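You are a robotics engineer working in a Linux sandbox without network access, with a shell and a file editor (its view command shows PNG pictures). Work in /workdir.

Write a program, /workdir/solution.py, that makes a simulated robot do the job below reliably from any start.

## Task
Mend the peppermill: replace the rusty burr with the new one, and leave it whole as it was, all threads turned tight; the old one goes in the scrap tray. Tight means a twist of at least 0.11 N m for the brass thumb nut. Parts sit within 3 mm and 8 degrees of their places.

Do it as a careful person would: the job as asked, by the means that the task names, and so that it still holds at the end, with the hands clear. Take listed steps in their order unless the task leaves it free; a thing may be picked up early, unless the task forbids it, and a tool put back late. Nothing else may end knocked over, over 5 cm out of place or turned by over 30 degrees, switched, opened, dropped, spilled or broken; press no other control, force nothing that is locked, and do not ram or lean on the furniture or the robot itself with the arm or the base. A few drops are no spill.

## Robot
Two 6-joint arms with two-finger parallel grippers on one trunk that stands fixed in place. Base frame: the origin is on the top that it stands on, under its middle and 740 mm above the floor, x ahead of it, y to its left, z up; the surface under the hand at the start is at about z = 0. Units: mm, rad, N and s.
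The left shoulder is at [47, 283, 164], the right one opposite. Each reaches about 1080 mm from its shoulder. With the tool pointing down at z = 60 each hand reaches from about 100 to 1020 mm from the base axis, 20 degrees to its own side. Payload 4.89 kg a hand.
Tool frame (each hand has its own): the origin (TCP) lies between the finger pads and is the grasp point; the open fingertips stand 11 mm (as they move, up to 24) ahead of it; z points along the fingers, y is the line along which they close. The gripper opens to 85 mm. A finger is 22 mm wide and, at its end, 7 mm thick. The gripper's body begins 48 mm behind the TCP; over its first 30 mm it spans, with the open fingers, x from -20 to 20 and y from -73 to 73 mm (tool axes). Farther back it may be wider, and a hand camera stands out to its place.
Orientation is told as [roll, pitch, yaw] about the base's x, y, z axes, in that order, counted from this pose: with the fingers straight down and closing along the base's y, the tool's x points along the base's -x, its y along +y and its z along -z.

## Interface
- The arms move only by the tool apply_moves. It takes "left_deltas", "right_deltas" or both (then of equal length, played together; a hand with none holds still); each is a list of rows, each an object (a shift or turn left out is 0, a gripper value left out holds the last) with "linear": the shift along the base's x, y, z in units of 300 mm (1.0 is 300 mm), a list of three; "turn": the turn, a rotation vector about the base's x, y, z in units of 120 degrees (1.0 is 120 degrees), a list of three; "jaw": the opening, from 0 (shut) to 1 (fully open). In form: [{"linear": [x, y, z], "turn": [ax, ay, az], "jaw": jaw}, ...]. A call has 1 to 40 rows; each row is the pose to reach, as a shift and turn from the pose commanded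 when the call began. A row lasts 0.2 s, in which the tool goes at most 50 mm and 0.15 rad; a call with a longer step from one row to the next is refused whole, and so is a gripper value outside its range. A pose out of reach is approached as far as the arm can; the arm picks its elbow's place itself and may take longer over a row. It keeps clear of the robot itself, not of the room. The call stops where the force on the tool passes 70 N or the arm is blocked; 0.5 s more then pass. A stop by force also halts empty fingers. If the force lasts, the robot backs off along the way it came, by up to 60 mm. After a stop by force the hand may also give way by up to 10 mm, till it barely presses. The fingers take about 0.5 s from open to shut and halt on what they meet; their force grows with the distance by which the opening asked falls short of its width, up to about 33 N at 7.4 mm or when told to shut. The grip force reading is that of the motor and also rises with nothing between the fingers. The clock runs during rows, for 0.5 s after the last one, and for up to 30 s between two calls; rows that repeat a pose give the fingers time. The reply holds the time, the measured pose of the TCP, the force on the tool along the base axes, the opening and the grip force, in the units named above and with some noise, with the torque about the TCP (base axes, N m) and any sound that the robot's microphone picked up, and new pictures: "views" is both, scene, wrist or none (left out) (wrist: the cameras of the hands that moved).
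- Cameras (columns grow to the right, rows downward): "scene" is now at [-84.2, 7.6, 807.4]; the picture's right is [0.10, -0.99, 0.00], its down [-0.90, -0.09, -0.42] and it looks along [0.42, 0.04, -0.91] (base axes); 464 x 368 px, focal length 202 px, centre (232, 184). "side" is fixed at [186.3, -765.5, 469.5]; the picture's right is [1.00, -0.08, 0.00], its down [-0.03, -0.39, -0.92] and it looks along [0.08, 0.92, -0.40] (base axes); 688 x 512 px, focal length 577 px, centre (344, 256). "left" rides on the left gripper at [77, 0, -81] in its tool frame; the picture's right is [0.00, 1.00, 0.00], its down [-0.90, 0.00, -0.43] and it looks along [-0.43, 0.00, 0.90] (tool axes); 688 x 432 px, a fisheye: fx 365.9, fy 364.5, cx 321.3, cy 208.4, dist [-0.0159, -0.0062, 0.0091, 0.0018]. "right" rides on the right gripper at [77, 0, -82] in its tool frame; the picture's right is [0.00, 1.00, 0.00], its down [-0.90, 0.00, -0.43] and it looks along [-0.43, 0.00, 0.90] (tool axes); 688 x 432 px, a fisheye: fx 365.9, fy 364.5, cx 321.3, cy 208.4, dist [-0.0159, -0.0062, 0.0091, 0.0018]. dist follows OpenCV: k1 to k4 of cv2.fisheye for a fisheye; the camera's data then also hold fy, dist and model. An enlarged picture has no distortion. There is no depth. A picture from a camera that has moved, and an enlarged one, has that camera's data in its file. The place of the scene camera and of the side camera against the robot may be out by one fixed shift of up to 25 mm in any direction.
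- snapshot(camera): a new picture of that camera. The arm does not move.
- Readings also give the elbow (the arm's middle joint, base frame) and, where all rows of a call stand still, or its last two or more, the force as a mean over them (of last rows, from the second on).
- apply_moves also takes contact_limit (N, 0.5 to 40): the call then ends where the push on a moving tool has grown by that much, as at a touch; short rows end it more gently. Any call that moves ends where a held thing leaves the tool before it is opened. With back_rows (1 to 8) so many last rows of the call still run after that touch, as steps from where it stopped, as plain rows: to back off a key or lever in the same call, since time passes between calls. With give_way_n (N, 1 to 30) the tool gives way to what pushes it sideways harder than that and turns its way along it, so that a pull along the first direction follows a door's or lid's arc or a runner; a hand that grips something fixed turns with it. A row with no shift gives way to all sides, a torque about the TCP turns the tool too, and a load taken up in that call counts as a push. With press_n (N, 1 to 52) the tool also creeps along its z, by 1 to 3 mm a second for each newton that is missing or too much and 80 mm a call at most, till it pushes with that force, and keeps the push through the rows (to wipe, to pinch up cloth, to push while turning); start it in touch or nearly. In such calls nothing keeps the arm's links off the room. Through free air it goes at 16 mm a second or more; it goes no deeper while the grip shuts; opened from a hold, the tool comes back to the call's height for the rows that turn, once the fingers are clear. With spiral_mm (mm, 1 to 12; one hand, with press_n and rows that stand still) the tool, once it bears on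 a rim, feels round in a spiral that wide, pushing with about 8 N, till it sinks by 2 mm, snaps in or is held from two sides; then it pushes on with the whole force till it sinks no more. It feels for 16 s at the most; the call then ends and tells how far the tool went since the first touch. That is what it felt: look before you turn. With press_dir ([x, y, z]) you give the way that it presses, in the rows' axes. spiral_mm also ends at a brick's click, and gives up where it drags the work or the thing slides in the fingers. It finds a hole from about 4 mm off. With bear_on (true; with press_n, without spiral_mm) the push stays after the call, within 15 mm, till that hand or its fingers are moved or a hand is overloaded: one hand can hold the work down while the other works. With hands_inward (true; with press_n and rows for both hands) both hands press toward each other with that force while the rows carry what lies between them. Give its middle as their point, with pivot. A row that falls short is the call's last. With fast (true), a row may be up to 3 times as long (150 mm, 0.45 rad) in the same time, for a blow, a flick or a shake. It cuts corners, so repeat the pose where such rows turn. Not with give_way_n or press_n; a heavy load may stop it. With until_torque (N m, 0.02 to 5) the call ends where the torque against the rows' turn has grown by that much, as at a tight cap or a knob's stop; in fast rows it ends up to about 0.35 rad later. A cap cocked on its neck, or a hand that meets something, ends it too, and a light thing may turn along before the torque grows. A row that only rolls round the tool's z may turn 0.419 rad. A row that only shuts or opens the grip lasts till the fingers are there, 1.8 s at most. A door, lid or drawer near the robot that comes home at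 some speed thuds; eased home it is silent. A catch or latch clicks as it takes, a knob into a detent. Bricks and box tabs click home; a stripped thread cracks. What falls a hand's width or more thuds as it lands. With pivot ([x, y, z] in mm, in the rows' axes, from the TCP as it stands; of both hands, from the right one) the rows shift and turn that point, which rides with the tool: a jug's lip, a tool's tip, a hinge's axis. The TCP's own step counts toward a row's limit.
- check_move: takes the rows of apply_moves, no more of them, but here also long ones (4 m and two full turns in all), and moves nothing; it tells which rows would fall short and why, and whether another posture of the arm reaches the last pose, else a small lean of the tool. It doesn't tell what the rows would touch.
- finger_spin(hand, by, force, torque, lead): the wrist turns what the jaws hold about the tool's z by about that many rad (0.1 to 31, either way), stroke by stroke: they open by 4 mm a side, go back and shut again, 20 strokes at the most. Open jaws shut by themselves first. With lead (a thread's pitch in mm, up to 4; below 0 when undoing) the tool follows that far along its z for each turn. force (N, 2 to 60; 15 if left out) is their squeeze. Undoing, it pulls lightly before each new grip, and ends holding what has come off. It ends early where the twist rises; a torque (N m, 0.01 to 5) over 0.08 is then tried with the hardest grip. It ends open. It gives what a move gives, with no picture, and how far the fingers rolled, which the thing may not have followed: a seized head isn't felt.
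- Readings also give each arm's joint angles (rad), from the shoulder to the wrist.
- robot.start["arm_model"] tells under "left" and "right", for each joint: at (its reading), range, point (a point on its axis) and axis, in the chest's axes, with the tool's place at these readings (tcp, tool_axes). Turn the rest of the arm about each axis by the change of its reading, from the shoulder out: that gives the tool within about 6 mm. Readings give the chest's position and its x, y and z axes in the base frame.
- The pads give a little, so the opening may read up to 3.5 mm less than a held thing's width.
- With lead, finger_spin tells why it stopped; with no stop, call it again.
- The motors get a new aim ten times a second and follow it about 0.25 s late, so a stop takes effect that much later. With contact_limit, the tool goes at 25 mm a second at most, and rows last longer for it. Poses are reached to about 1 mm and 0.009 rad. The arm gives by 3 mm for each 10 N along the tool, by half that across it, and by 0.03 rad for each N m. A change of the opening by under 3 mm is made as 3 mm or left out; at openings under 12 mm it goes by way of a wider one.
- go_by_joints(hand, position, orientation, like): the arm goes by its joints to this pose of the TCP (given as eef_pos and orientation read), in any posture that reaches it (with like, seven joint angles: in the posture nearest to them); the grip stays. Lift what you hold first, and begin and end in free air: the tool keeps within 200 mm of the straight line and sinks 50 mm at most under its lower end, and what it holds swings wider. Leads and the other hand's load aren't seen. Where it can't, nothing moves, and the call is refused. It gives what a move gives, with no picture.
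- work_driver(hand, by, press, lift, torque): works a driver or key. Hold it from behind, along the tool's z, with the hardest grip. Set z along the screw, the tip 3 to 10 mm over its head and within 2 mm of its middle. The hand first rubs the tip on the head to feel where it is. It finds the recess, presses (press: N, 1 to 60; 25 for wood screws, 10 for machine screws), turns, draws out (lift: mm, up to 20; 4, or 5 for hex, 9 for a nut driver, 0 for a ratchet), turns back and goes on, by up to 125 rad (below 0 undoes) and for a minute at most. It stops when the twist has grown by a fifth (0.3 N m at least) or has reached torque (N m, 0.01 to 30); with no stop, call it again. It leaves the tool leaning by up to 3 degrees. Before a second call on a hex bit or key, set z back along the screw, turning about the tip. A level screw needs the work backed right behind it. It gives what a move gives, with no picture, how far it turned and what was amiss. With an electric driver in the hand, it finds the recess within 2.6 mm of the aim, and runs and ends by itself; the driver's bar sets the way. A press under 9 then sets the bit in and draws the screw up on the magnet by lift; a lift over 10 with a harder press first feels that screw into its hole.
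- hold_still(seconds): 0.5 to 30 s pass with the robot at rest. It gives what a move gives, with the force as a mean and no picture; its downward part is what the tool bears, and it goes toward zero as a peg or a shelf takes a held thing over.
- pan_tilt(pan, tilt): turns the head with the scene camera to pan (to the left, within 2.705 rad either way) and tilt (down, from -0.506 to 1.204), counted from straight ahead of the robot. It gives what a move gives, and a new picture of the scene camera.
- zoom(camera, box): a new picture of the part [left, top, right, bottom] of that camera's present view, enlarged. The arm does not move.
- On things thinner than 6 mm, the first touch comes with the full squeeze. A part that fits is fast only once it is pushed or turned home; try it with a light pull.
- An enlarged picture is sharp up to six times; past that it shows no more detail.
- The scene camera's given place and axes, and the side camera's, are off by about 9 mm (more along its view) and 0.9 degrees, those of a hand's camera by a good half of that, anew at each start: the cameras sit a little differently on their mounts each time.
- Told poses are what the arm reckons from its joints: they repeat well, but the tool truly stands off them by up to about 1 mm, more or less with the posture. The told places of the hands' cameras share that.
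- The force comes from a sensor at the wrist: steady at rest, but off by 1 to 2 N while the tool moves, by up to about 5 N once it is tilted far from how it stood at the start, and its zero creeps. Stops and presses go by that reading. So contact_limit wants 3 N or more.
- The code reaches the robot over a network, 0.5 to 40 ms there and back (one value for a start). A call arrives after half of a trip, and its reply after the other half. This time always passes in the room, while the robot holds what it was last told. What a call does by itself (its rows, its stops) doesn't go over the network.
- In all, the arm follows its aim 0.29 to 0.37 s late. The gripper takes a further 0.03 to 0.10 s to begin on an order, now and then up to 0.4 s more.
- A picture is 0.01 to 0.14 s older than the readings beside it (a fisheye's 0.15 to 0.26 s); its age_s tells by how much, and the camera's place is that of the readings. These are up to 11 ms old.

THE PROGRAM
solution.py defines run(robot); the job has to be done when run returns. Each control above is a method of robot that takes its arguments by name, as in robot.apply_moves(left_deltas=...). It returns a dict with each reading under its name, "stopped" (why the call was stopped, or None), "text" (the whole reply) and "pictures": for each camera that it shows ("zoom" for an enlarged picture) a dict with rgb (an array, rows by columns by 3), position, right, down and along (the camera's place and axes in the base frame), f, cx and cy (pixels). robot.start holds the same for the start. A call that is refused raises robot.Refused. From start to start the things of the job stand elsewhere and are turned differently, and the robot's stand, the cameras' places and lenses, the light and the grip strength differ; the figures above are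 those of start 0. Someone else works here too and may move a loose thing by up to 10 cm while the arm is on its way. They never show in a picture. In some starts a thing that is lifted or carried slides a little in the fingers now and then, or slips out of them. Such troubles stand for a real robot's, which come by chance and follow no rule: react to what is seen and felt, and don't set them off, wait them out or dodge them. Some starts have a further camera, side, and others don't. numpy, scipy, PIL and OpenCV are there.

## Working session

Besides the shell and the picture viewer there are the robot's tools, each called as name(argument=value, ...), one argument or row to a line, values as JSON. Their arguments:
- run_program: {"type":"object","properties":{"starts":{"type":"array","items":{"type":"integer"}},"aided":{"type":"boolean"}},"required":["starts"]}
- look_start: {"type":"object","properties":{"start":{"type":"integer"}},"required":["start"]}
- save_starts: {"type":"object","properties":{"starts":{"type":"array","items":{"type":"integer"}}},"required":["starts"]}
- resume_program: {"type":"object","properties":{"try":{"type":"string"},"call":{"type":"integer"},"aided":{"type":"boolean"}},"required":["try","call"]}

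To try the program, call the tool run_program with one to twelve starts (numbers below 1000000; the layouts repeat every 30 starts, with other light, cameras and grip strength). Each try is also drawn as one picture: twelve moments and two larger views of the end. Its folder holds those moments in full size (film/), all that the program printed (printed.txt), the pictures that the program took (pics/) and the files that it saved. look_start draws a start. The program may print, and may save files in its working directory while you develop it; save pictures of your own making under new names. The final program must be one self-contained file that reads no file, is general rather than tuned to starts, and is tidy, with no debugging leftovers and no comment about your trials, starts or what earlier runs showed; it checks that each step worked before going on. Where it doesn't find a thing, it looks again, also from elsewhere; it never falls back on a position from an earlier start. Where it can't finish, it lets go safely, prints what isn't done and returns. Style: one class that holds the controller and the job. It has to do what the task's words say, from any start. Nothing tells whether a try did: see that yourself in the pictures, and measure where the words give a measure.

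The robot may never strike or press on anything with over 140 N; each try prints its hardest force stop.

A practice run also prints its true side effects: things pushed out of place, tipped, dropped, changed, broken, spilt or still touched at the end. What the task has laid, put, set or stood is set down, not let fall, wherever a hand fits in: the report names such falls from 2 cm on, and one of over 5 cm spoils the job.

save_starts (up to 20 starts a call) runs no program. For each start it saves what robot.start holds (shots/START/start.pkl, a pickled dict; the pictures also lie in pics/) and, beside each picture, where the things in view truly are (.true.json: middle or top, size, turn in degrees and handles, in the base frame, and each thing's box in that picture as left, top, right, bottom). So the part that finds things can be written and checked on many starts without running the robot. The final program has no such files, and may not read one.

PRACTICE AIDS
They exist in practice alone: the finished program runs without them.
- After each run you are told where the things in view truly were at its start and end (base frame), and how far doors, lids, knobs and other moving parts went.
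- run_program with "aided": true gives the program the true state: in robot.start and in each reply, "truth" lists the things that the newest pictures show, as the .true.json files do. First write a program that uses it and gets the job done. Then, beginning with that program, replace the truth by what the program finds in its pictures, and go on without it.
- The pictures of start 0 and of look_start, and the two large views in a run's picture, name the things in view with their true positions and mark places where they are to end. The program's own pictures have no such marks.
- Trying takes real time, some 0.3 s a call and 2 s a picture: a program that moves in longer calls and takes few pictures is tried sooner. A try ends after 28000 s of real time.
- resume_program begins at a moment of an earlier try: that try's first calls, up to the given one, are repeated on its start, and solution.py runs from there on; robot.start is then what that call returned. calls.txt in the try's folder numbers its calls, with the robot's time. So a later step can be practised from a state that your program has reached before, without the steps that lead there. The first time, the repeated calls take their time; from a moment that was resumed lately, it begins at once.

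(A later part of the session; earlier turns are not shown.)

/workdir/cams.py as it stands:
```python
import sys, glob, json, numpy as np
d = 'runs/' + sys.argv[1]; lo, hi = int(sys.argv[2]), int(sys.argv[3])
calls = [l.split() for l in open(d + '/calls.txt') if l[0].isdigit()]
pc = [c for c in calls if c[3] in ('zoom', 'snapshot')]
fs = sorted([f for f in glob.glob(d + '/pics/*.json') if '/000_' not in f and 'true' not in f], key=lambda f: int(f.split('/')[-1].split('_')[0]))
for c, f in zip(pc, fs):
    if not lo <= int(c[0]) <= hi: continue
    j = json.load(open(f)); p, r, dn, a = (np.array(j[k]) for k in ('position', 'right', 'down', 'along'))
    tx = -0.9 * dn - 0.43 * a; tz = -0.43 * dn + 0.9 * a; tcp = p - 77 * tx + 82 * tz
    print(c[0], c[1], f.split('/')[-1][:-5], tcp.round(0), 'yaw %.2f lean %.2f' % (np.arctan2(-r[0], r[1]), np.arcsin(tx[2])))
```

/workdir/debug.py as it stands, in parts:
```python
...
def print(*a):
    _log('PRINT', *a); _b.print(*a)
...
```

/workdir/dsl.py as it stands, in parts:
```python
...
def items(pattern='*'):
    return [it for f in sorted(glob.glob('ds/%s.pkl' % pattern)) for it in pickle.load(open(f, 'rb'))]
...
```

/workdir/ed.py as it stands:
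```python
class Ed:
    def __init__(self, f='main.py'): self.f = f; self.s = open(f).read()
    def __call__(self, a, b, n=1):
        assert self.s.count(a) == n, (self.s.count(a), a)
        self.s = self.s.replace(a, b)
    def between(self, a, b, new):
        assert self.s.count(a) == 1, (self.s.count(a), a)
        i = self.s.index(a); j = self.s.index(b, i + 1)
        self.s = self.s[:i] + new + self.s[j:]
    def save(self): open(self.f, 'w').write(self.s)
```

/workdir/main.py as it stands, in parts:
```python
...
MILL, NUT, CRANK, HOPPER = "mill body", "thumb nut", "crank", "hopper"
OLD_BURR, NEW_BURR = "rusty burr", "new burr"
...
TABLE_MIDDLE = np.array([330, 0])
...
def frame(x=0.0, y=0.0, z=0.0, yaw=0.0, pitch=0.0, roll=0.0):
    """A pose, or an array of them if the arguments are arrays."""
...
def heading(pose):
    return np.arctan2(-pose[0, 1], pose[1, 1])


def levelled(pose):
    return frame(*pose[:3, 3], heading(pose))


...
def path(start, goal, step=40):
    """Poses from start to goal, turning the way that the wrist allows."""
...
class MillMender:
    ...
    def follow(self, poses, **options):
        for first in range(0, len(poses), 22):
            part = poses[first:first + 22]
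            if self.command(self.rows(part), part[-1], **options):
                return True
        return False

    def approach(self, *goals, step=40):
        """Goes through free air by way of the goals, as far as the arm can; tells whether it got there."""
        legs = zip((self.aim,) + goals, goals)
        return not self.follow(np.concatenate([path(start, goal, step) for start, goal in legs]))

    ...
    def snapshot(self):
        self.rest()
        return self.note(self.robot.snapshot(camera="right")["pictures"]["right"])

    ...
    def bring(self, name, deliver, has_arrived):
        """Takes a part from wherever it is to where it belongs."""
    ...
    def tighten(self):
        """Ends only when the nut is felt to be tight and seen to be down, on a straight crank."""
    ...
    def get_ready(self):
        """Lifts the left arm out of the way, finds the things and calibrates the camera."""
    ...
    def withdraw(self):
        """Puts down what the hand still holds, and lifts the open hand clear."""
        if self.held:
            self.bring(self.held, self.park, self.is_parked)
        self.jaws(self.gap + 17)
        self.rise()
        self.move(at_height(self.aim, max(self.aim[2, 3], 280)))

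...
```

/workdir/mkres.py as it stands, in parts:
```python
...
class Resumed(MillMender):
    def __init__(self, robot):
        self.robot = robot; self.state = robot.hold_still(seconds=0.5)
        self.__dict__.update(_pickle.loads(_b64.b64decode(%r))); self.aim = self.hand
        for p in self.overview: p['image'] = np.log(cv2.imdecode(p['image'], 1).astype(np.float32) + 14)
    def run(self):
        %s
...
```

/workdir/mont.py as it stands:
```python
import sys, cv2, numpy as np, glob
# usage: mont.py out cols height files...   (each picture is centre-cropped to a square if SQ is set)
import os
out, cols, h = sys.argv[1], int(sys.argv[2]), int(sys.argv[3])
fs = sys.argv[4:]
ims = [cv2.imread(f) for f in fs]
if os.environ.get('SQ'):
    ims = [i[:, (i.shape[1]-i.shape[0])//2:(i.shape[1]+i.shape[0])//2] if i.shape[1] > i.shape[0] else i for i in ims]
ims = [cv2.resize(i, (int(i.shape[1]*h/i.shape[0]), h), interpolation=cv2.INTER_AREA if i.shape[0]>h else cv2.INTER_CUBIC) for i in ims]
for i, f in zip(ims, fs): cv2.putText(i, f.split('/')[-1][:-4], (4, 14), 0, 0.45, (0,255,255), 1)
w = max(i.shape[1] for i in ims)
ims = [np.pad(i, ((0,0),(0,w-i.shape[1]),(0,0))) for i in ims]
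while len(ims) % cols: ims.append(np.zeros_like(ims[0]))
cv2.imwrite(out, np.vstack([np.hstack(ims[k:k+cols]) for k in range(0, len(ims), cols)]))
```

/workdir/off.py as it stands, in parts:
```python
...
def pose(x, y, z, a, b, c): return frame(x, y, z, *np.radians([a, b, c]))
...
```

resume_program(
  try="064_start217",
  call=296,
)

```text
start 217: the program ran to its end; ended at 483 s after 11 calls; force stops 0; side effects: none; picture: runs/065_start217/film.png
truly, at the start (base frame, mm): peppermill body middle [296.0, -23.0, 69.0], turned -52.0 degrees; new burr middle [246.0, -329.0, 19.0], turned -65.0 degrees; brass hopper middle [296.0, -23.0, 89.0], turned -52.0 degrees; mill crank middle [315.0, -47.0, 130.0], turned -52.0 degrees; brass thumb nut middle [296.0, -23.0, 137.0], turned -52.0 degrees; rusty burr middle [296.0, -23.0, 79.0], turned -52.0 degrees; mill scrap top [262.0, 328.0, 4.0], turned -123.0 degrees; peppermill leaflet middle [493.0, -78.0, 133.0], turned -90.0 degrees; blue spares tray middle [246.0, -329.0, 6.0], turned -65.0 degrees
truly, at the end (base frame, mm): peppermill body middle [296.0, -24.0, 69.0], turned -52.0 degrees; new burr middle [296.0, -24.0, 79.0], turned -52.0 degrees; brass hopper middle [296.0, -24.0, 89.0], turned -52.0 degrees; mill crank middle [129.0, -79.0, 11.0], turned -32.0 degrees; brass thumb nut middle [200.0, 100.0, 10.0], turned -5.0 degrees; rusty burr middle [262.0, 327.0, 18.0], turned -77.0 degrees; mill scrap top [262.0, 328.0, 4.0], turned -123.0 degrees; blue spares tray middle [246.0, -329.0, 6.0], turned -65.0 degrees; peppermill leaflet middle [493.0, -78.0, 133.0], turned -90.0 degrees; scrap tray middle [262.0, 328.0, 11.0], turned -123.0 degrees
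[130.8, -68.3, 79.9] [-0.047, 1.372, 1.964] [1.386, 0.639, 0.0, 1.73, 1.042, 2.182, -0.133] F [-3.9, 2.1, 1.8] gap 85.2 None 8]
up right hand would fall short: row 1 (row 1: the arm would meet the other arm; short by 27.0 mm and 0.0 rad; no clear posture reaches the last pose from here; it does with the tool turned by [0.017, -0.052, 0.262] rad about the base axes)
+x right hand would fall short: row 1 (row 1: the arm would meet the other arm; short by 29.0 mm and 0.0 rad; no clear posture reaches the last pose from here; it does with the tool turned by [0.017, -0.052, 0.262] rad about the base axes)
-y every row is in reach
+y right hand would fall short: row 1 (row 1: the arm would meet the other arm; short by 30.0 mm and 0.0 rad; no clear posture reaches the last pose from here; it does with the tool turned by [0.175, 0.052, 0.175] rad about the base axes)
right every row is in reach
right+up every row is in reach
[130.7, -68.4, 81.8] [-0.046, 1.372, 1.963] [1.386, 0.635, 0.0, 1.73, 1.037, 2.182, -0.133] F [-4.1, 2.3, 1.8] gap 85.2 None 8]
[130.7, -68.4, 81.8] [-0.047, 1.372, 1.964] [1.386, 0.635, 0.0, 1.73, 1.037, 2.182, -0.133] F [-4.2, 2.4, 1.9] gap 85.2 None 8]
[131.1, -68.6, 81.9] [-0.045, 1.073, 1.97] [1.361, 0.447, 0.0, 1.874, 1.353, 2.142, -0.33] F [-3.8, 1.8, 1.6] gap 85.2 None 8]
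[131.2, -69.0, 112.0] [-0.047, 1.072, 1.969] [1.361, 0.396, 0.0, 1.854, 1.283, 2.142, -0.332] F [-4.0, 1.8, 1.3] gap 85.2 None 8]
```

```bash
cd /workdir && cat > e65.py <<'EOF'
from ed import Ed
rep=Ed()
rep('''        """Lifts the empty hand; where the robot itself is in the way, edges toward the middle of the table."""''',
    '''        """Lifts the empty hand; where the robot itself is in the way, leans less and edges over the table."""''')
rep('''            inward = TABLE_MIDDLE - self.aim[:2, 3]
''','''            self.follow(path(self.aim, levelled(self.aim))[:2], contact_limit=6)
            inward = TABLE_MIDDLE - self.aim[:2, 3]
''')
rep('''self.approach(frame(*self.aim[:3, 3], heading(self.aim)))''','''self.approach(levelled(self.aim))''')
rep('''        return frame(*pose[:3, 3], heading(pose))
''','''        return levelled(pose)
''')
rep('''def is_upright(pose):''','''def levelled(pose):
    return frame(*pose[:3, 3], heading(pose))


def is_upright(pose):''')
rep.save()
EOF
PYTHONPATH=. python3 e65.py && awk 'length > 120' main.py; cp v/main_v11.py solution.py; python3 cams.py 064_start219 300 999; sed -n 352,393p runs/064_start219/calls.txt | awk '{printf "%s:%s:%s ", $1,$2,substr($4,1,5)}'; echo; for r in 049_start*; do :; done; grep -h -B16 "<torque_up" runs/049_start10*/log.txt | grep "torque_up" | head -24 | cut -c1-60 | paste - -; P=runs/064_start219/pics; SQ=1 python3 mont.py /tmp/m.png 6 210 $(ls $P/*zoom.png | tail -6)
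```

```text
301 448.6 343_zoom [260. 126. 218.] yaw 1.10 lean 0.00
303 450.1 345_zoom [260. 126. 218.] yaw 1.10 lean 0.00
307 455.2 349_zoom [240.  87. 172.] yaw 1.10 lean -0.00
316 464.2 359_zoom [240.  88. 159.] yaw 1.10 lean -0.00
320 467.8 363_zoom [240.  87. 199.] yaw 1.10 lean -0.00
324 473.6 367_zoom [240.  87. 199.] yaw 1.36 lean 0.00
389 592.2 436_zoom [241.  88. 199.] yaw 1.38 lean 0.00
391 595.5 438_zoom [241.  88. 199.] yaw 1.38 lean 0.00
352:529.5:apply 353:531.4:apply 354:535.1:apply 355:535.9:apply 356:537.0:hold_ 357:538.1:apply 358:540.4:apply 359:542.6:apply 360:543.7:apply 361:547.3:apply 362:548.2:apply 363:549.2:apply 364:550.3:apply 365:551.4:apply 366:552.4:apply 367:553.5:apply 368:554.6:hold_ 369:555.7:apply 370:558.7:apply 371:561.0:apply 372:562.0:apply 373:565.7:apply 374:566.6:apply 375:567.7:hold_ 376:568.7:apply 377:577.4:apply 378:580.9:apply 379:581.9:apply 380:583.4:apply 381:584.2:apply 382:585.4:hold_ 383:586.4:apply 384:587.5:apply 385:588.5:apply 386:589.6:apply 387:591.1:apply 388:592.2:hold_ 389:592.2:zoom 390:595.5:hold_ 391:595.5:zoom 392:597.2:apply 393:598.2:apply 
  >torque_up #413 127	  <torque_up 0.270 cpu 0.0 
  >torque_up #398 127	  <torque_up 0.260 cpu 0.0 
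  >torque_up #420 127	  <torque_up 0.240 cpu 0.0 
```

View /tmp/m.png

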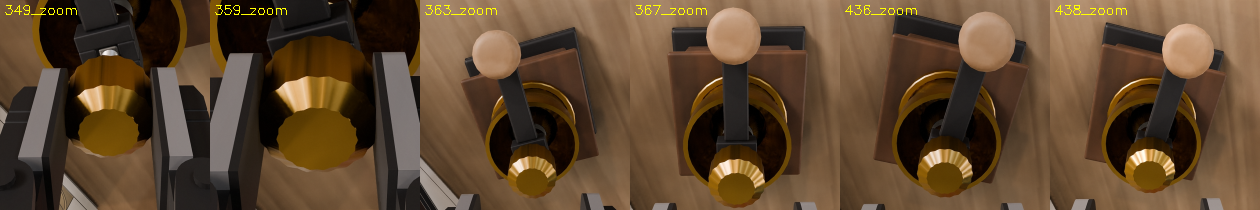

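```bash
cd /workdir && cat > solution.py <<'EOF'
import numpy as np
def run(robot):
    def yaw():
        t = {t['name']: t for t in robot.snapshot(camera='right')['truth']}
        return [t[n]['yaw'] for n in ('peppermill body', 'mill crank', 'brass thumb nut') if n in t]
    def row(d, t): return {'linear': list(np.divide(d, 300)), 'turn': list(np.divide(t, np.radians(120)))}
    def twist(angle, rise, rate, **o):
        sh = np.linspace(0, 1, int(np.ceil(abs(angle) / rate)) + 1)[1:]
        s = robot.apply_moves(right_deltas=[row([0, 0, rise * k], [0, 0, angle * k]) for k in sh], **o)
        print('t %.1f' % s['clock'], s['right_eef_pos'], s['right_orientation'][2], 'F', s['right_wrist_force'], 'M', s['right_moment'], (s['stopped'] or '')[:40], yaw())
        return s
    s = robot.hold_still(seconds=0.5); print(s['right_eef_pos'], s['right_orientation'][2], s['right_wrist_force'], s['right_moment'], yaw())
    twist(-2.85, -0.5, 0.08, until_torque=0.08)
    for _ in range(12):
        if twist(-0.07, -0.012, 0.035)['right_moment'][2] > 0.4: break
EOF
```

```text
(no output)
```

resume_program(
  try="064_start219",
  call=376,
  aided=true,
)

```text
start 219: the program ran to its end; ended at 591 s after 28 calls; force stops 0; side effects: mill nut is still touched; picture: runs/066_start219/film.png
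truly, at the start (base frame, mm): peppermill body middle [241.0, 90.0, 69.0], turned -102.0 degrees; new burr middle [184.0, -276.0, 19.0], turned -76.0 degrees; brass hopper middle [241.0, 90.0, 89.0], turned -102.0 degrees; mill crank middle [235.0, 60.0, 130.0], turned -102.0 degrees; brass thumb nut middle [241.0, 90.0, 137.0], turned -102.0 degrees; rusty burr middle [241.0, 90.0, 79.0], turned -102.0 degrees; mill scrap top [247.0, 336.0, 4.0], turned -116.0 degrees; peppermill leaflet middle [470.0, 83.0, 133.0], turned -84.0 degrees; scrap tray middle [247.0, 336.0, 11.0], turned -116.0 degrees
truly, at the end (base frame, mm): peppermill body middle [241.0, 88.0, 69.0], turned -114.0 degrees; new burr middle [241.0, 88.0, 79.0], turned -113.0 degrees; brass hopper middle [240.0, 88.0, 89.0], turned -114.0 degrees; mill crank middle [227.0, 61.0, 130.0], turned -118.0 degrees; brass thumb nut middle [241.0, 88.0, 137.0], turned -125.0 degrees; rusty burr middle [247.0, 336.0, 18.0], turned -77.0 degrees; mill scrap top [247.0, 336.0, 4.0], turned -116.0 degrees; peppermill leaflet middle [470.0, 83.0, 133.0], turned -84.0 degrees; scrap tray middle [247.0, 336.0, 11.0], turned -116.0 degrees; blue spares tray middle [184.0, -276.0, 6.0], turned -76.0 degrees
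[241.0, 87.8, 154.7] -2.445 [1.7, -2.5, 0.7] [0.01, 0.01, 0.01] [-115.0, -118.0, 86.0]
t 577.6 [240.3, 87.1, 154.4] 0.991 F [-1.9, -4.9, 1.2] M [0.08, 0.29, 0.03]  [-115.0, -118.0, -77.0]
t 578.7 [240.4, 87.3, 154.4] 0.925 F [-1.9, -4.6, 1.1] M [0.05, 0.31, 0.04]  [-115.0, -118.0, -81.0]
t 580.0 [240.7, 87.2, 154.2] 0.85 F [0.7, -4.9, 0.6] M [0.08, -0.01, 0.01]  [-114.0, -118.0, -85.0]
t 581.0 [240.7, 87.2, 154.2] 0.782 F [0.6, -4.7, 0.6] M [0.15, 0.04, 0.01]  [-114.0, -118.0, -89.0]
t 582.1 [240.6, 87.3, 154.2] 0.71 F [0.7, -4.6, 0.6] M [0.08, 0.05, 0.03]  [-114.0, -118.0, -93.0]
t 583.2 [240.6, 87.3, 154.2] 0.642 F [1.1, -4.6, 0.4] M [0.13, 0.11, 0.03]  [-114.0, -118.0, -97.0]
t 584.2 [240.6, 87.4, 154.2] 0.576 F [0.8, -4.6, 0.8] M [0.11, 0.08, 0.04]  [-114.0, -118.0, -101.0]
t 585.3 [240.6, 87.5, 154.1] 0.499 F [0.8, -4.5, 0.6] M [0.11, 0.07, 0.02]  [-114.0, -118.0, -105.0]
t 586.4 [240.5, 87.6, 154.1] 0.433 F [0.8, -4.4, 0.8] M [0.09, 0.05, 0.02]  [-114.0, -118.0, -109.0]
t 587.5 [240.5, 87.6, 154.1] 0.36 F [0.5, -4.4, 1.0] M [0.08, 0.02, 0.01]  [-114.0, -118.0, -113.0]
t 588.5 [240.6, 87.7, 154.2] 0.29 F [0.3, -4.3, 0.7] M [0.05, 0.0, 0.02]  [-114.0, -118.0, -117.0]
t 589.6 [240.6, 87.7, 154.2] 0.219 F [0.6, -0.5, 0.4] M [0.06, 0.06, 0.03]  [-114.0, -118.0, -121.0]
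t 590.7 [240.6, 87.7, 154.1] 0.154 F [0.5, -0.1, 0.4] M [-0.01, 0.04, 0.04]  [-114.0, -118.0, -125.0]
```

```bash
cd /workdir && sed -n 324,352p runs/064_start219/calls.txt | awk '{printf "%s:%s:%s ", $1,$2,substr($4,1,5)}'; cat > solution.py <<'EOF'
def run(robot):
    s = robot.start; print(s['right_eef_pos'], s['right_orientation'], s['right_wrist_force'], s['right_moment'], s['right_finger_gap'], s['stopped'])
EOF
```

```text
324:473.6:zoom 325:475.3:apply 326:479.9:apply 327:482.2:apply 328:483.3:hold_ 329:484.4:apply 330:487.0:apply 331:489.3:apply 332:490.4:apply 333:494.0:apply 334:494.9:apply 335:496.0:hold_ 336:497.0:apply 337:499.7:apply 338:502.4:apply 339:504.3:apply 340:508.0:apply 341:508.9:apply 342:509.9:hold_ 343:511.0:apply 344:513.3:apply 345:515.9:apply 346:517.9:apply 347:521.6:apply 348:522.4:apply 349:523.5:hold_ 350:524.6:apply 351:527.2:apply 352:529.5:apply 
```

resume_program(
  try="064_start219",
  call=346,
)

```text
start 219: the program ran to its end; ended at 518 s after 0 calls; force stops 0; side effects: none; picture: runs/067_start219/film.png
truly, at the start (base frame, mm): peppermill body middle [241.0, 90.0, 69.0], turned -102.0 degrees; new burr middle [184.0, -276.0, 19.0], turned -76.0 degrees; brass hopper middle [241.0, 90.0, 89.0], turned -102.0 degrees; mill crank middle [235.0, 60.0, 130.0], turned -102.0 degrees; brass thumb nut middle [241.0, 90.0, 137.0], turned -102.0 degrees; rusty burr middle [241.0, 90.0, 79.0], turned -102.0 degrees; mill scrap top [247.0, 336.0, 4.0], turned -116.0 degrees; peppermill leaflet middle [470.0, 83.0, 133.0], turned -84.0 degrees; scrap tray middle [247.0, 336.0, 11.0], turned -116.0 degrees
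truly, at the end (base frame, mm): peppermill body middle [241.0, 90.0, 69.0], turned -110.0 degrees; new burr middle [242.0, 90.0, 79.0], turned -109.0 degrees; brass hopper middle [241.0, 89.0, 89.0], turned -110.0 degrees; mill crank middle [231.0, 60.0, 128.0], turned -110.0 degrees; brass thumb nut middle [241.0, 90.0, 140.0], turned -20.0 degrees; rusty burr middle [247.0, 336.0, 18.0], turned -77.0 degrees; mill scrap top [247.0, 336.0, 4.0], turned -116.0 degrees; peppermill leaflet middle [470.0, 83.0, 133.0], turned -84.0 degrees; scrap tray middle [247.0, 336.0, 11.0], turned -116.0 degrees; blue spares tray middle [184.0, -276.0, 6.0], turned -76.0 degrees
[241.9, 91.0, 157.8] [0.0, 0.005, -1.862] [-0.1, 0.0, 0.6] [0.0, 0.0, -0.01] 36.9 None
```

```bash
cd /workdir && cat > x_tw.py <<'EOF'
import numpy as np
def run(robot):
    def yaw():
        t = {t['name']: t for t in robot.snapshot(camera='right')['truth']}
        return t['peppermill body']['yaw'], t['peppermill body']['centre'][:2], t['brass thumb nut']['yaw']
    def row(d, t): return {'linear': list(np.divide(d, 300)), 'turn': list(np.divide(t, np.radians(120)))}
    def show(k, s): print(k, 't %.1f' % s['clock'], s['right_eef_pos'], s['right_orientation'], 'F', s['right_wrist_force'], 'Mz', s['right_moment'][2], (s['stopped'] or '')[:40], yaw())
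    def twist(angle, rise, rate, **o):
        sh = np.linspace(0, 1, int(np.ceil(abs(angle) / rate)) + 1)[1:]
        show('tw', robot.apply_moves(right_deltas=[row([0, 0, rise * k], [0, 0, angle * k]) for k in sh], **o))
    show('st', robot.start)
    for stroke in range(3):
        for _ in range(2): twist(-2.85, -0.5, RATE, until_torque=0.08)
        show('op', robot.apply_moves(right_deltas=[{'jaw': 36.5 / 85}]))
        twist(5.7, 0.09, 0.4)
        show('cl', robot.apply_moves(right_deltas=[{'jaw': 0}]))
EOF
(cat x_tw.py; echo "RATE = 0.4") > solution.py
```

```text
(no output)
```

resume_program(
  try="064_start219",
  call=336,
  aided=true,
)

```text
start 219: the program ran to its end; ended at 533 s after 31 calls; force stops 0; side effects: mill nut is still touched; picture: runs/068_start219/film.png
truly, at the start (base frame, mm): peppermill body middle [241.0, 90.0, 69.0], turned -102.0 degrees; new burr middle [184.0, -276.0, 19.0], turned -76.0 degrees; brass hopper middle [241.0, 90.0, 89.0], turned -102.0 degrees; mill crank middle [235.0, 60.0, 130.0], turned -102.0 degrees; brass thumb nut middle [241.0, 90.0, 137.0], turned -102.0 degrees; rusty burr middle [241.0, 90.0, 79.0], turned -102.0 degrees; mill scrap top [247.0, 336.0, 4.0], turned -116.0 degrees; peppermill leaflet middle [470.0, 83.0, 133.0], turned -84.0 degrees; scrap tray middle [247.0, 336.0, 11.0], turned -116.0 degrees
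truly, at the end (base frame, mm): peppermill body middle [241.0, 88.0, 69.0], turned -105.0 degrees; new burr middle [241.0, 88.0, 79.0], turned -104.0 degrees; brass hopper middle [241.0, 87.0, 89.0], turned -105.0 degrees; mill crank middle [233.0, 57.0, 128.0], turned -105.0 degrees; brass thumb nut middle [241.0, 88.0, 139.0], turned 16.0 degrees; rusty burr middle [247.0, 336.0, 18.0], turned -77.0 degrees; mill scrap top [247.0, 336.0, 4.0], turned -116.0 degrees; peppermill leaflet middle [470.0, 83.0, 133.0], turned -84.0 degrees; scrap tray middle [247.0, 336.0, 11.0], turned -116.0 degrees; blue spares tray middle [184.0, -276.0, 6.0], turned -76.0 degrees
st t 497.0 [241.1, 88.0, 159.3] [0.002, -0.005, -2.443] F [2.5, -2.1, 0.6] Mz -0.01  (-103.0, [242.0, 88.0], -86.0)
tw t 499.7 [242.8, 88.7, 159.0] [-0.003, -0.007, 0.984] F [5.1, -0.6, 0.5] Mz 0.03  (-104.0, [242.0, 88.0], 111.0)
tw t 502.1 [240.4, 86.8, 158.9] [0.002, -0.009, -1.866] F [-0.1, -6.2, 1.7] Mz 0.01  (-106.0, [241.0, 87.0], -53.0)
op t 504.0 [240.5, 85.6, 158.8] [0.002, -0.009, -1.874] F [0.1, -0.2, 0.4] Mz 0.0  (-106.0, [241.0, 87.0], -53.0)
tw t 507.7 [240.7, 88.5, 159.1] [0.002, -0.003, -2.447] F [0.2, -0.4, 0.5] Mz 0.01  (-106.0, [241.0, 87.0], -53.0)
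cl t 509.0 [241.7, 87.6, 158.9] [0.003, -0.005, -2.447] F [3.4, -2.9, 0.6] Mz -0.01  (-106.0, [240.0, 87.0], -53.0)
tw t 512.0 [240.6, 87.3, 158.9] [-0.002, 0.004, 0.992] F [0.1, -5.6, 1.8] Mz 0.0  (-105.0, [241.0, 88.0], 144.0)
tw t 515.1 [241.2, 88.2, 158.1] [0.002, 0.0, -1.86] F [2.2, -0.6, 0.2] Mz 0.05  (-105.0, [241.0, 87.0], -19.0)
op t 516.2 [241.2, 88.2, 158.1] [0.002, 0.0, -1.86] F [0.6, -0.4, 0.2] Mz 0.02  (-105.0, [241.0, 87.0], -19.0)
tw t 519.9 [240.9, 88.3, 157.6] [0.002, -0.003, -2.447] F [0.4, -0.4, 1.0] Mz -0.01  (-105.0, [241.0, 87.0], -19.0)
cl t 520.9 [241.5, 87.8, 157.6] [0.002, -0.003, -2.447] F [2.7, -2.0, 0.7] Mz 0.01  (-105.0, [241.0, 87.0], -19.0)
tw t 524.0 [241.2, 86.9, 157.1] [0.0, 0.002, 0.992] F [0.2, -4.4, 0.9] Mz 0.02  (-105.0, [241.0, 88.0], 178.0)
tw t 526.3 [241.6, 88.4, 156.6] [0.002, 0.002, -1.86] F [4.9, 0.0, 0.6] Mz 0.02  (-105.0, [241.0, 88.0], 14.0)
op t 527.8 [241.6, 88.4, 156.5] [0.002, 0.002, -1.864] F [0.8, -0.2, 0.4] Mz 0.0  (-105.0, [241.0, 88.0], 14.0)
tw t 531.5 [240.4, 88.3, 156.6] [0.0, -0.003, -2.443] F [0.7, 0.0, -0.2] Mz 0.01  (-105.0, [241.0, 88.0], 14.0)
cl t 532.5 [241.6, 88.0, 156.9] [0.0, -0.003, -2.443] F [3.7, -2.2, 0.4] Mz 0.0  (-105.0, [241.0, 88.0], 16.0)
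```

```bash
cd /workdir && cat main.py debug.py - > solution.py <<'EOF'

class Only(MillMender):
    def run(self):
        self.get_ready()
        st = {k: getattr(self, k) for k in 'camera_on_hand mount table_colour things lost held grip held_width shunned blocked'.split()}
        st['lens'] = {k: v for k, v in self.lens.items() if k != 'image'}
        st['overview'] = [dict(p, directions={}, image=cv2.imencode('.jpg', np.clip(np.exp(p['image']) - 13.5, 0, 255).astype(np.uint8), [cv2.IMWRITE_JPEG_QUALITY, 92])[1]) for p in self.overview[:3]]
        _pickle.dump(st, open('state.pkl', 'wb'))
MillMender = Only
EOF
python3 -c "import solution" && echo ok
```

```text
ok
```

run_program(
  starts=[217],
  aided=true,
)

```text
start 217: the program ran to its end; ended at 46 s after 30 calls; force stops 0; side effects: none; picture: runs/069_start217/film.png
truly, at the start (base frame, mm): peppermill body middle [296.0, -23.0, 69.0], turned -52.0 degrees; new burr middle [246.0, -329.0, 19.0], turned -65.0 degrees; brass hopper middle [296.0, -23.0, 89.0], turned -52.0 degrees; mill crank middle [315.0, -47.0, 130.0], turned -52.0 degrees; brass thumb nut middle [296.0, -23.0, 137.0], turned -52.0 degrees; rusty burr middle [296.0, -23.0, 79.0], turned -52.0 degrees; mill scrap top [262.0, 328.0, 4.0], turned -123.0 degrees; peppermill leaflet middle [493.0, -78.0, 133.0], turned -90.0 degrees; blue spares tray middle [246.0, -329.0, 6.0], turned -65.0 degrees
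truly, at the end (base frame, mm): peppermill body middle [296.0, -23.0, 69.0], turned -52.0 degrees; new burr middle [246.0, -329.0, 19.0], turned -65.0 degrees; brass hopper middle [296.0, -23.0, 89.0], turned -52.0 degrees; mill crank middle [315.0, -47.0, 130.0], turned -52.0 degrees; brass thumb nut middle [296.0, -23.0, 137.0], turned -52.0 degrees; rusty burr middle [296.0, -23.0, 79.0], turned -52.0 degrees; mill scrap top [262.0, 328.0, 4.0], turned -123.0 degrees; peppermill leaflet middle [493.0, -78.0, 133.0], turned -90.0 degrees; blue spares tray middle [246.0, -329.0, 6.0], turned -65.0 degrees; scrap tray middle [262.0, 328.0, 11.0], turned -123.0 degrees
```

```bash
cd /workdir && python3 - <<'EOF'
import base64
blob = base64.b64encode(open('runs/069_start217/state.pkl', 'rb').read()).decode()
open('solution.py', 'w').write(open('main.py').read() + open('debug.py').read() + '''
import base64 as _b64
class Resumed(MillMender):
    def __init__(self, robot):
        self.robot = robot; self.state = robot.hold_still(seconds=0.5)
        self.__dict__.update(_pickle.loads(_b64.b64decode(%r))); self.aim = self.hand
        self.things[NEW_BURR] = self.things[OLD_BURR]; self.things[OLD_BURR] = frame(262, 327, 4)
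        self.things[NUT] = frame(200, 100, 0, 2.24); self.things[CRANK] = self.lost[CRANK] = frame(150, -110, 0, -1.1)
    def run(self):
        self.bring(CRANK, self.fit, self.is_fitted); self.tighten(); self.withdraw()
MillMender = Resumed
''' % blob)
EOF
python3 -c "import solution" && echo ok
```

```text
ok
```

resume_program(
  try="064_start217",
  call=296,
  aided=true,
)

```text
start 217: the program ran to its end; ended at 548 s after 32 calls; force stops 0; side effects: mill crank is still touched; picture: runs/070_start217/film.png
truly, at the start (base frame, mm): peppermill body middle [296.0, -23.0, 69.0], turned -52.0 degrees; new burr middle [246.0, -329.0, 19.0], turned -65.0 degrees; brass hopper middle [296.0, -23.0, 89.0], turned -52.0 degrees; mill crank middle [315.0, -47.0, 130.0], turned -52.0 degrees; brass thumb nut middle [296.0, -23.0, 137.0], turned -52.0 degrees; rusty burr middle [296.0, -23.0, 79.0], turned -52.0 degrees; mill scrap top [262.0, 328.0, 4.0], turned -123.0 degrees; peppermill leaflet middle [493.0, -78.0, 133.0], turned -90.0 degrees; blue spares tray middle [246.0, -329.0, 6.0], turned -65.0 degrees
truly, at the end (base frame, mm): peppermill body middle [296.0, -24.0, 69.0], turned -52.0 degrees; new burr middle [296.0, -24.0, 79.0], turned -52.0 degrees; brass hopper middle [296.0, -24.0, 89.0], turned -52.0 degrees; mill crank middle [129.0, -79.0, 51.0], turned -32.0 degrees; brass thumb nut middle [200.0, 100.0, 10.0], turned -5.0 degrees; rusty burr middle [262.0, 327.0, 18.0], turned -77.0 degrees; mill scrap top [262.0, 328.0, 4.0], turned -123.0 degrees; blue spares tray middle [246.0, -329.0, 6.0], turned -65.0 degrees; peppermill leaflet middle [493.0, -78.0, 133.0], turned -90.0 degrees
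n.py", line 1179, in park
    spots = self.free_spots(85 if is_upright(self.grip) else 140)
  File "solution.py", line 1158, in free_spots
    shade = sample(picture["image"], pixels) - self.table_colour
            ~~~~~~^^^^^^^^^^^^^^^^^^^^^^^^^^
  File "solution.py", line 230, in sample
    values = cv2.remap(image, rows, None, cv2.INTER_LINEAR, borderMode=cv2.BORDER_REPLICATE)
cv2.error: OpenCV(4.12.0) /io/opencv/modules/imgproc/src/imgwarp.cpp:1713: error: (-215:Assertion failed) dst.cols < SHRT_MAX && dst.rows < SHRT_MAX && src.cols < SHRT_MAX && src.rows < SHRT_MAX in function 'remap'
```

```bash
cd /workdir && python3 - <<'EOF'
s = open('solution.py').read()
s = s.replace("        self.things[NEW_BURR] = self.things[OLD_BURR];", "        for p in self.overview: p['image'] = np.log(cv2.imdecode(p['image'], 1).astype(np.float32) + 14)\n        self.things[NEW_BURR] = self.things[OLD_BURR];")
open('solution.py', 'w').write(s)
EOF
python3 -c "import solution" && echo ok
```

```text
ok
```

resume_program(
  try="064_start217",
  call=296,
  aided=true,
)

```text
start 217: the program ran to its end; ended at 851 s after 198 calls; force stops 0; side effects: none; picture: runs/071_start217/film.png
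truly, at the start (base frame, mm): peppermill body middle [296.0, -23.0, 69.0], turned -52.0 degrees; new burr middle [246.0, -329.0, 19.0], turned -65.0 degrees; brass hopper middle [296.0, -23.0, 89.0], turned -52.0 degrees; mill crank middle [315.0, -47.0, 130.0], turned -52.0 degrees; brass thumb nut middle [296.0, -23.0, 137.0], turned -52.0 degrees; rusty burr middle [296.0, -23.0, 79.0], turned -52.0 degrees; mill scrap top [262.0, 328.0, 4.0], turned -123.0 degrees; peppermill leaflet middle [493.0, -78.0, 133.0], turned -90.0 degrees; blue spares tray middle [246.0, -329.0, 6.0], turned -65.0 degrees
truly, at the end (base frame, mm): peppermill body middle [296.0, -24.0, 69.0], turned -51.0 degrees; new burr middle [296.0, -24.0, 79.0], turned -52.0 degrees; brass hopper middle [295.0, -25.0, 89.0], turned -52.0 degrees; mill crank middle [314.0, -48.0, 130.0], turned -52.0 degrees; brass thumb nut middle [296.0, -24.0, 136.0], turned -10.0 degrees; rusty burr middle [262.0, 327.0, 18.0], turned -77.0 degrees; mill scrap top [262.0, 328.0, 4.0], turned -123.0 degrees; peppermill leaflet middle [493.0, -78.0, 133.0], turned -90.0 degrees; blue spares tray middle [246.0, -329.0, 6.0], turned -65.0 degrees; scrap tray middle [262.0, 328.0, 11.0], turned -123.0 degrees
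```

```bash
cd /workdir && cp main.py solution.py && cp main.py v/main_v12.py && awk 'length > 120' solution.py; python3 -c "import solution" && grep -n "truth\|open(\|_log" solution.py; md5sum solution.py; diff v/main_v11.py solution.py
```

```text
9363f02d4816557b212be8fc6adc8552  solution.py
78a79,82
> def levelled(pose):
>     return frame(*pose[:3, 3], heading(pose))
> 
> 
323c327
<         return frame(*pose[:3, 3], heading(pose))
---
>         return levelled(pose)
420c424
<         """Lifts the empty hand; where the robot itself is in the way, edges toward the middle of the table."""
---
>         """Lifts the empty hand; where the robot itself is in the way, leans less and edges over the table."""
423a428
>             self.follow(path(self.aim, levelled(self.aim))[:2], contact_limit=6)
429c434
<             self.approach(frame(*self.aim[:3, 3], heading(self.aim)))
---
>             self.approach(levelled(self.aim))
```

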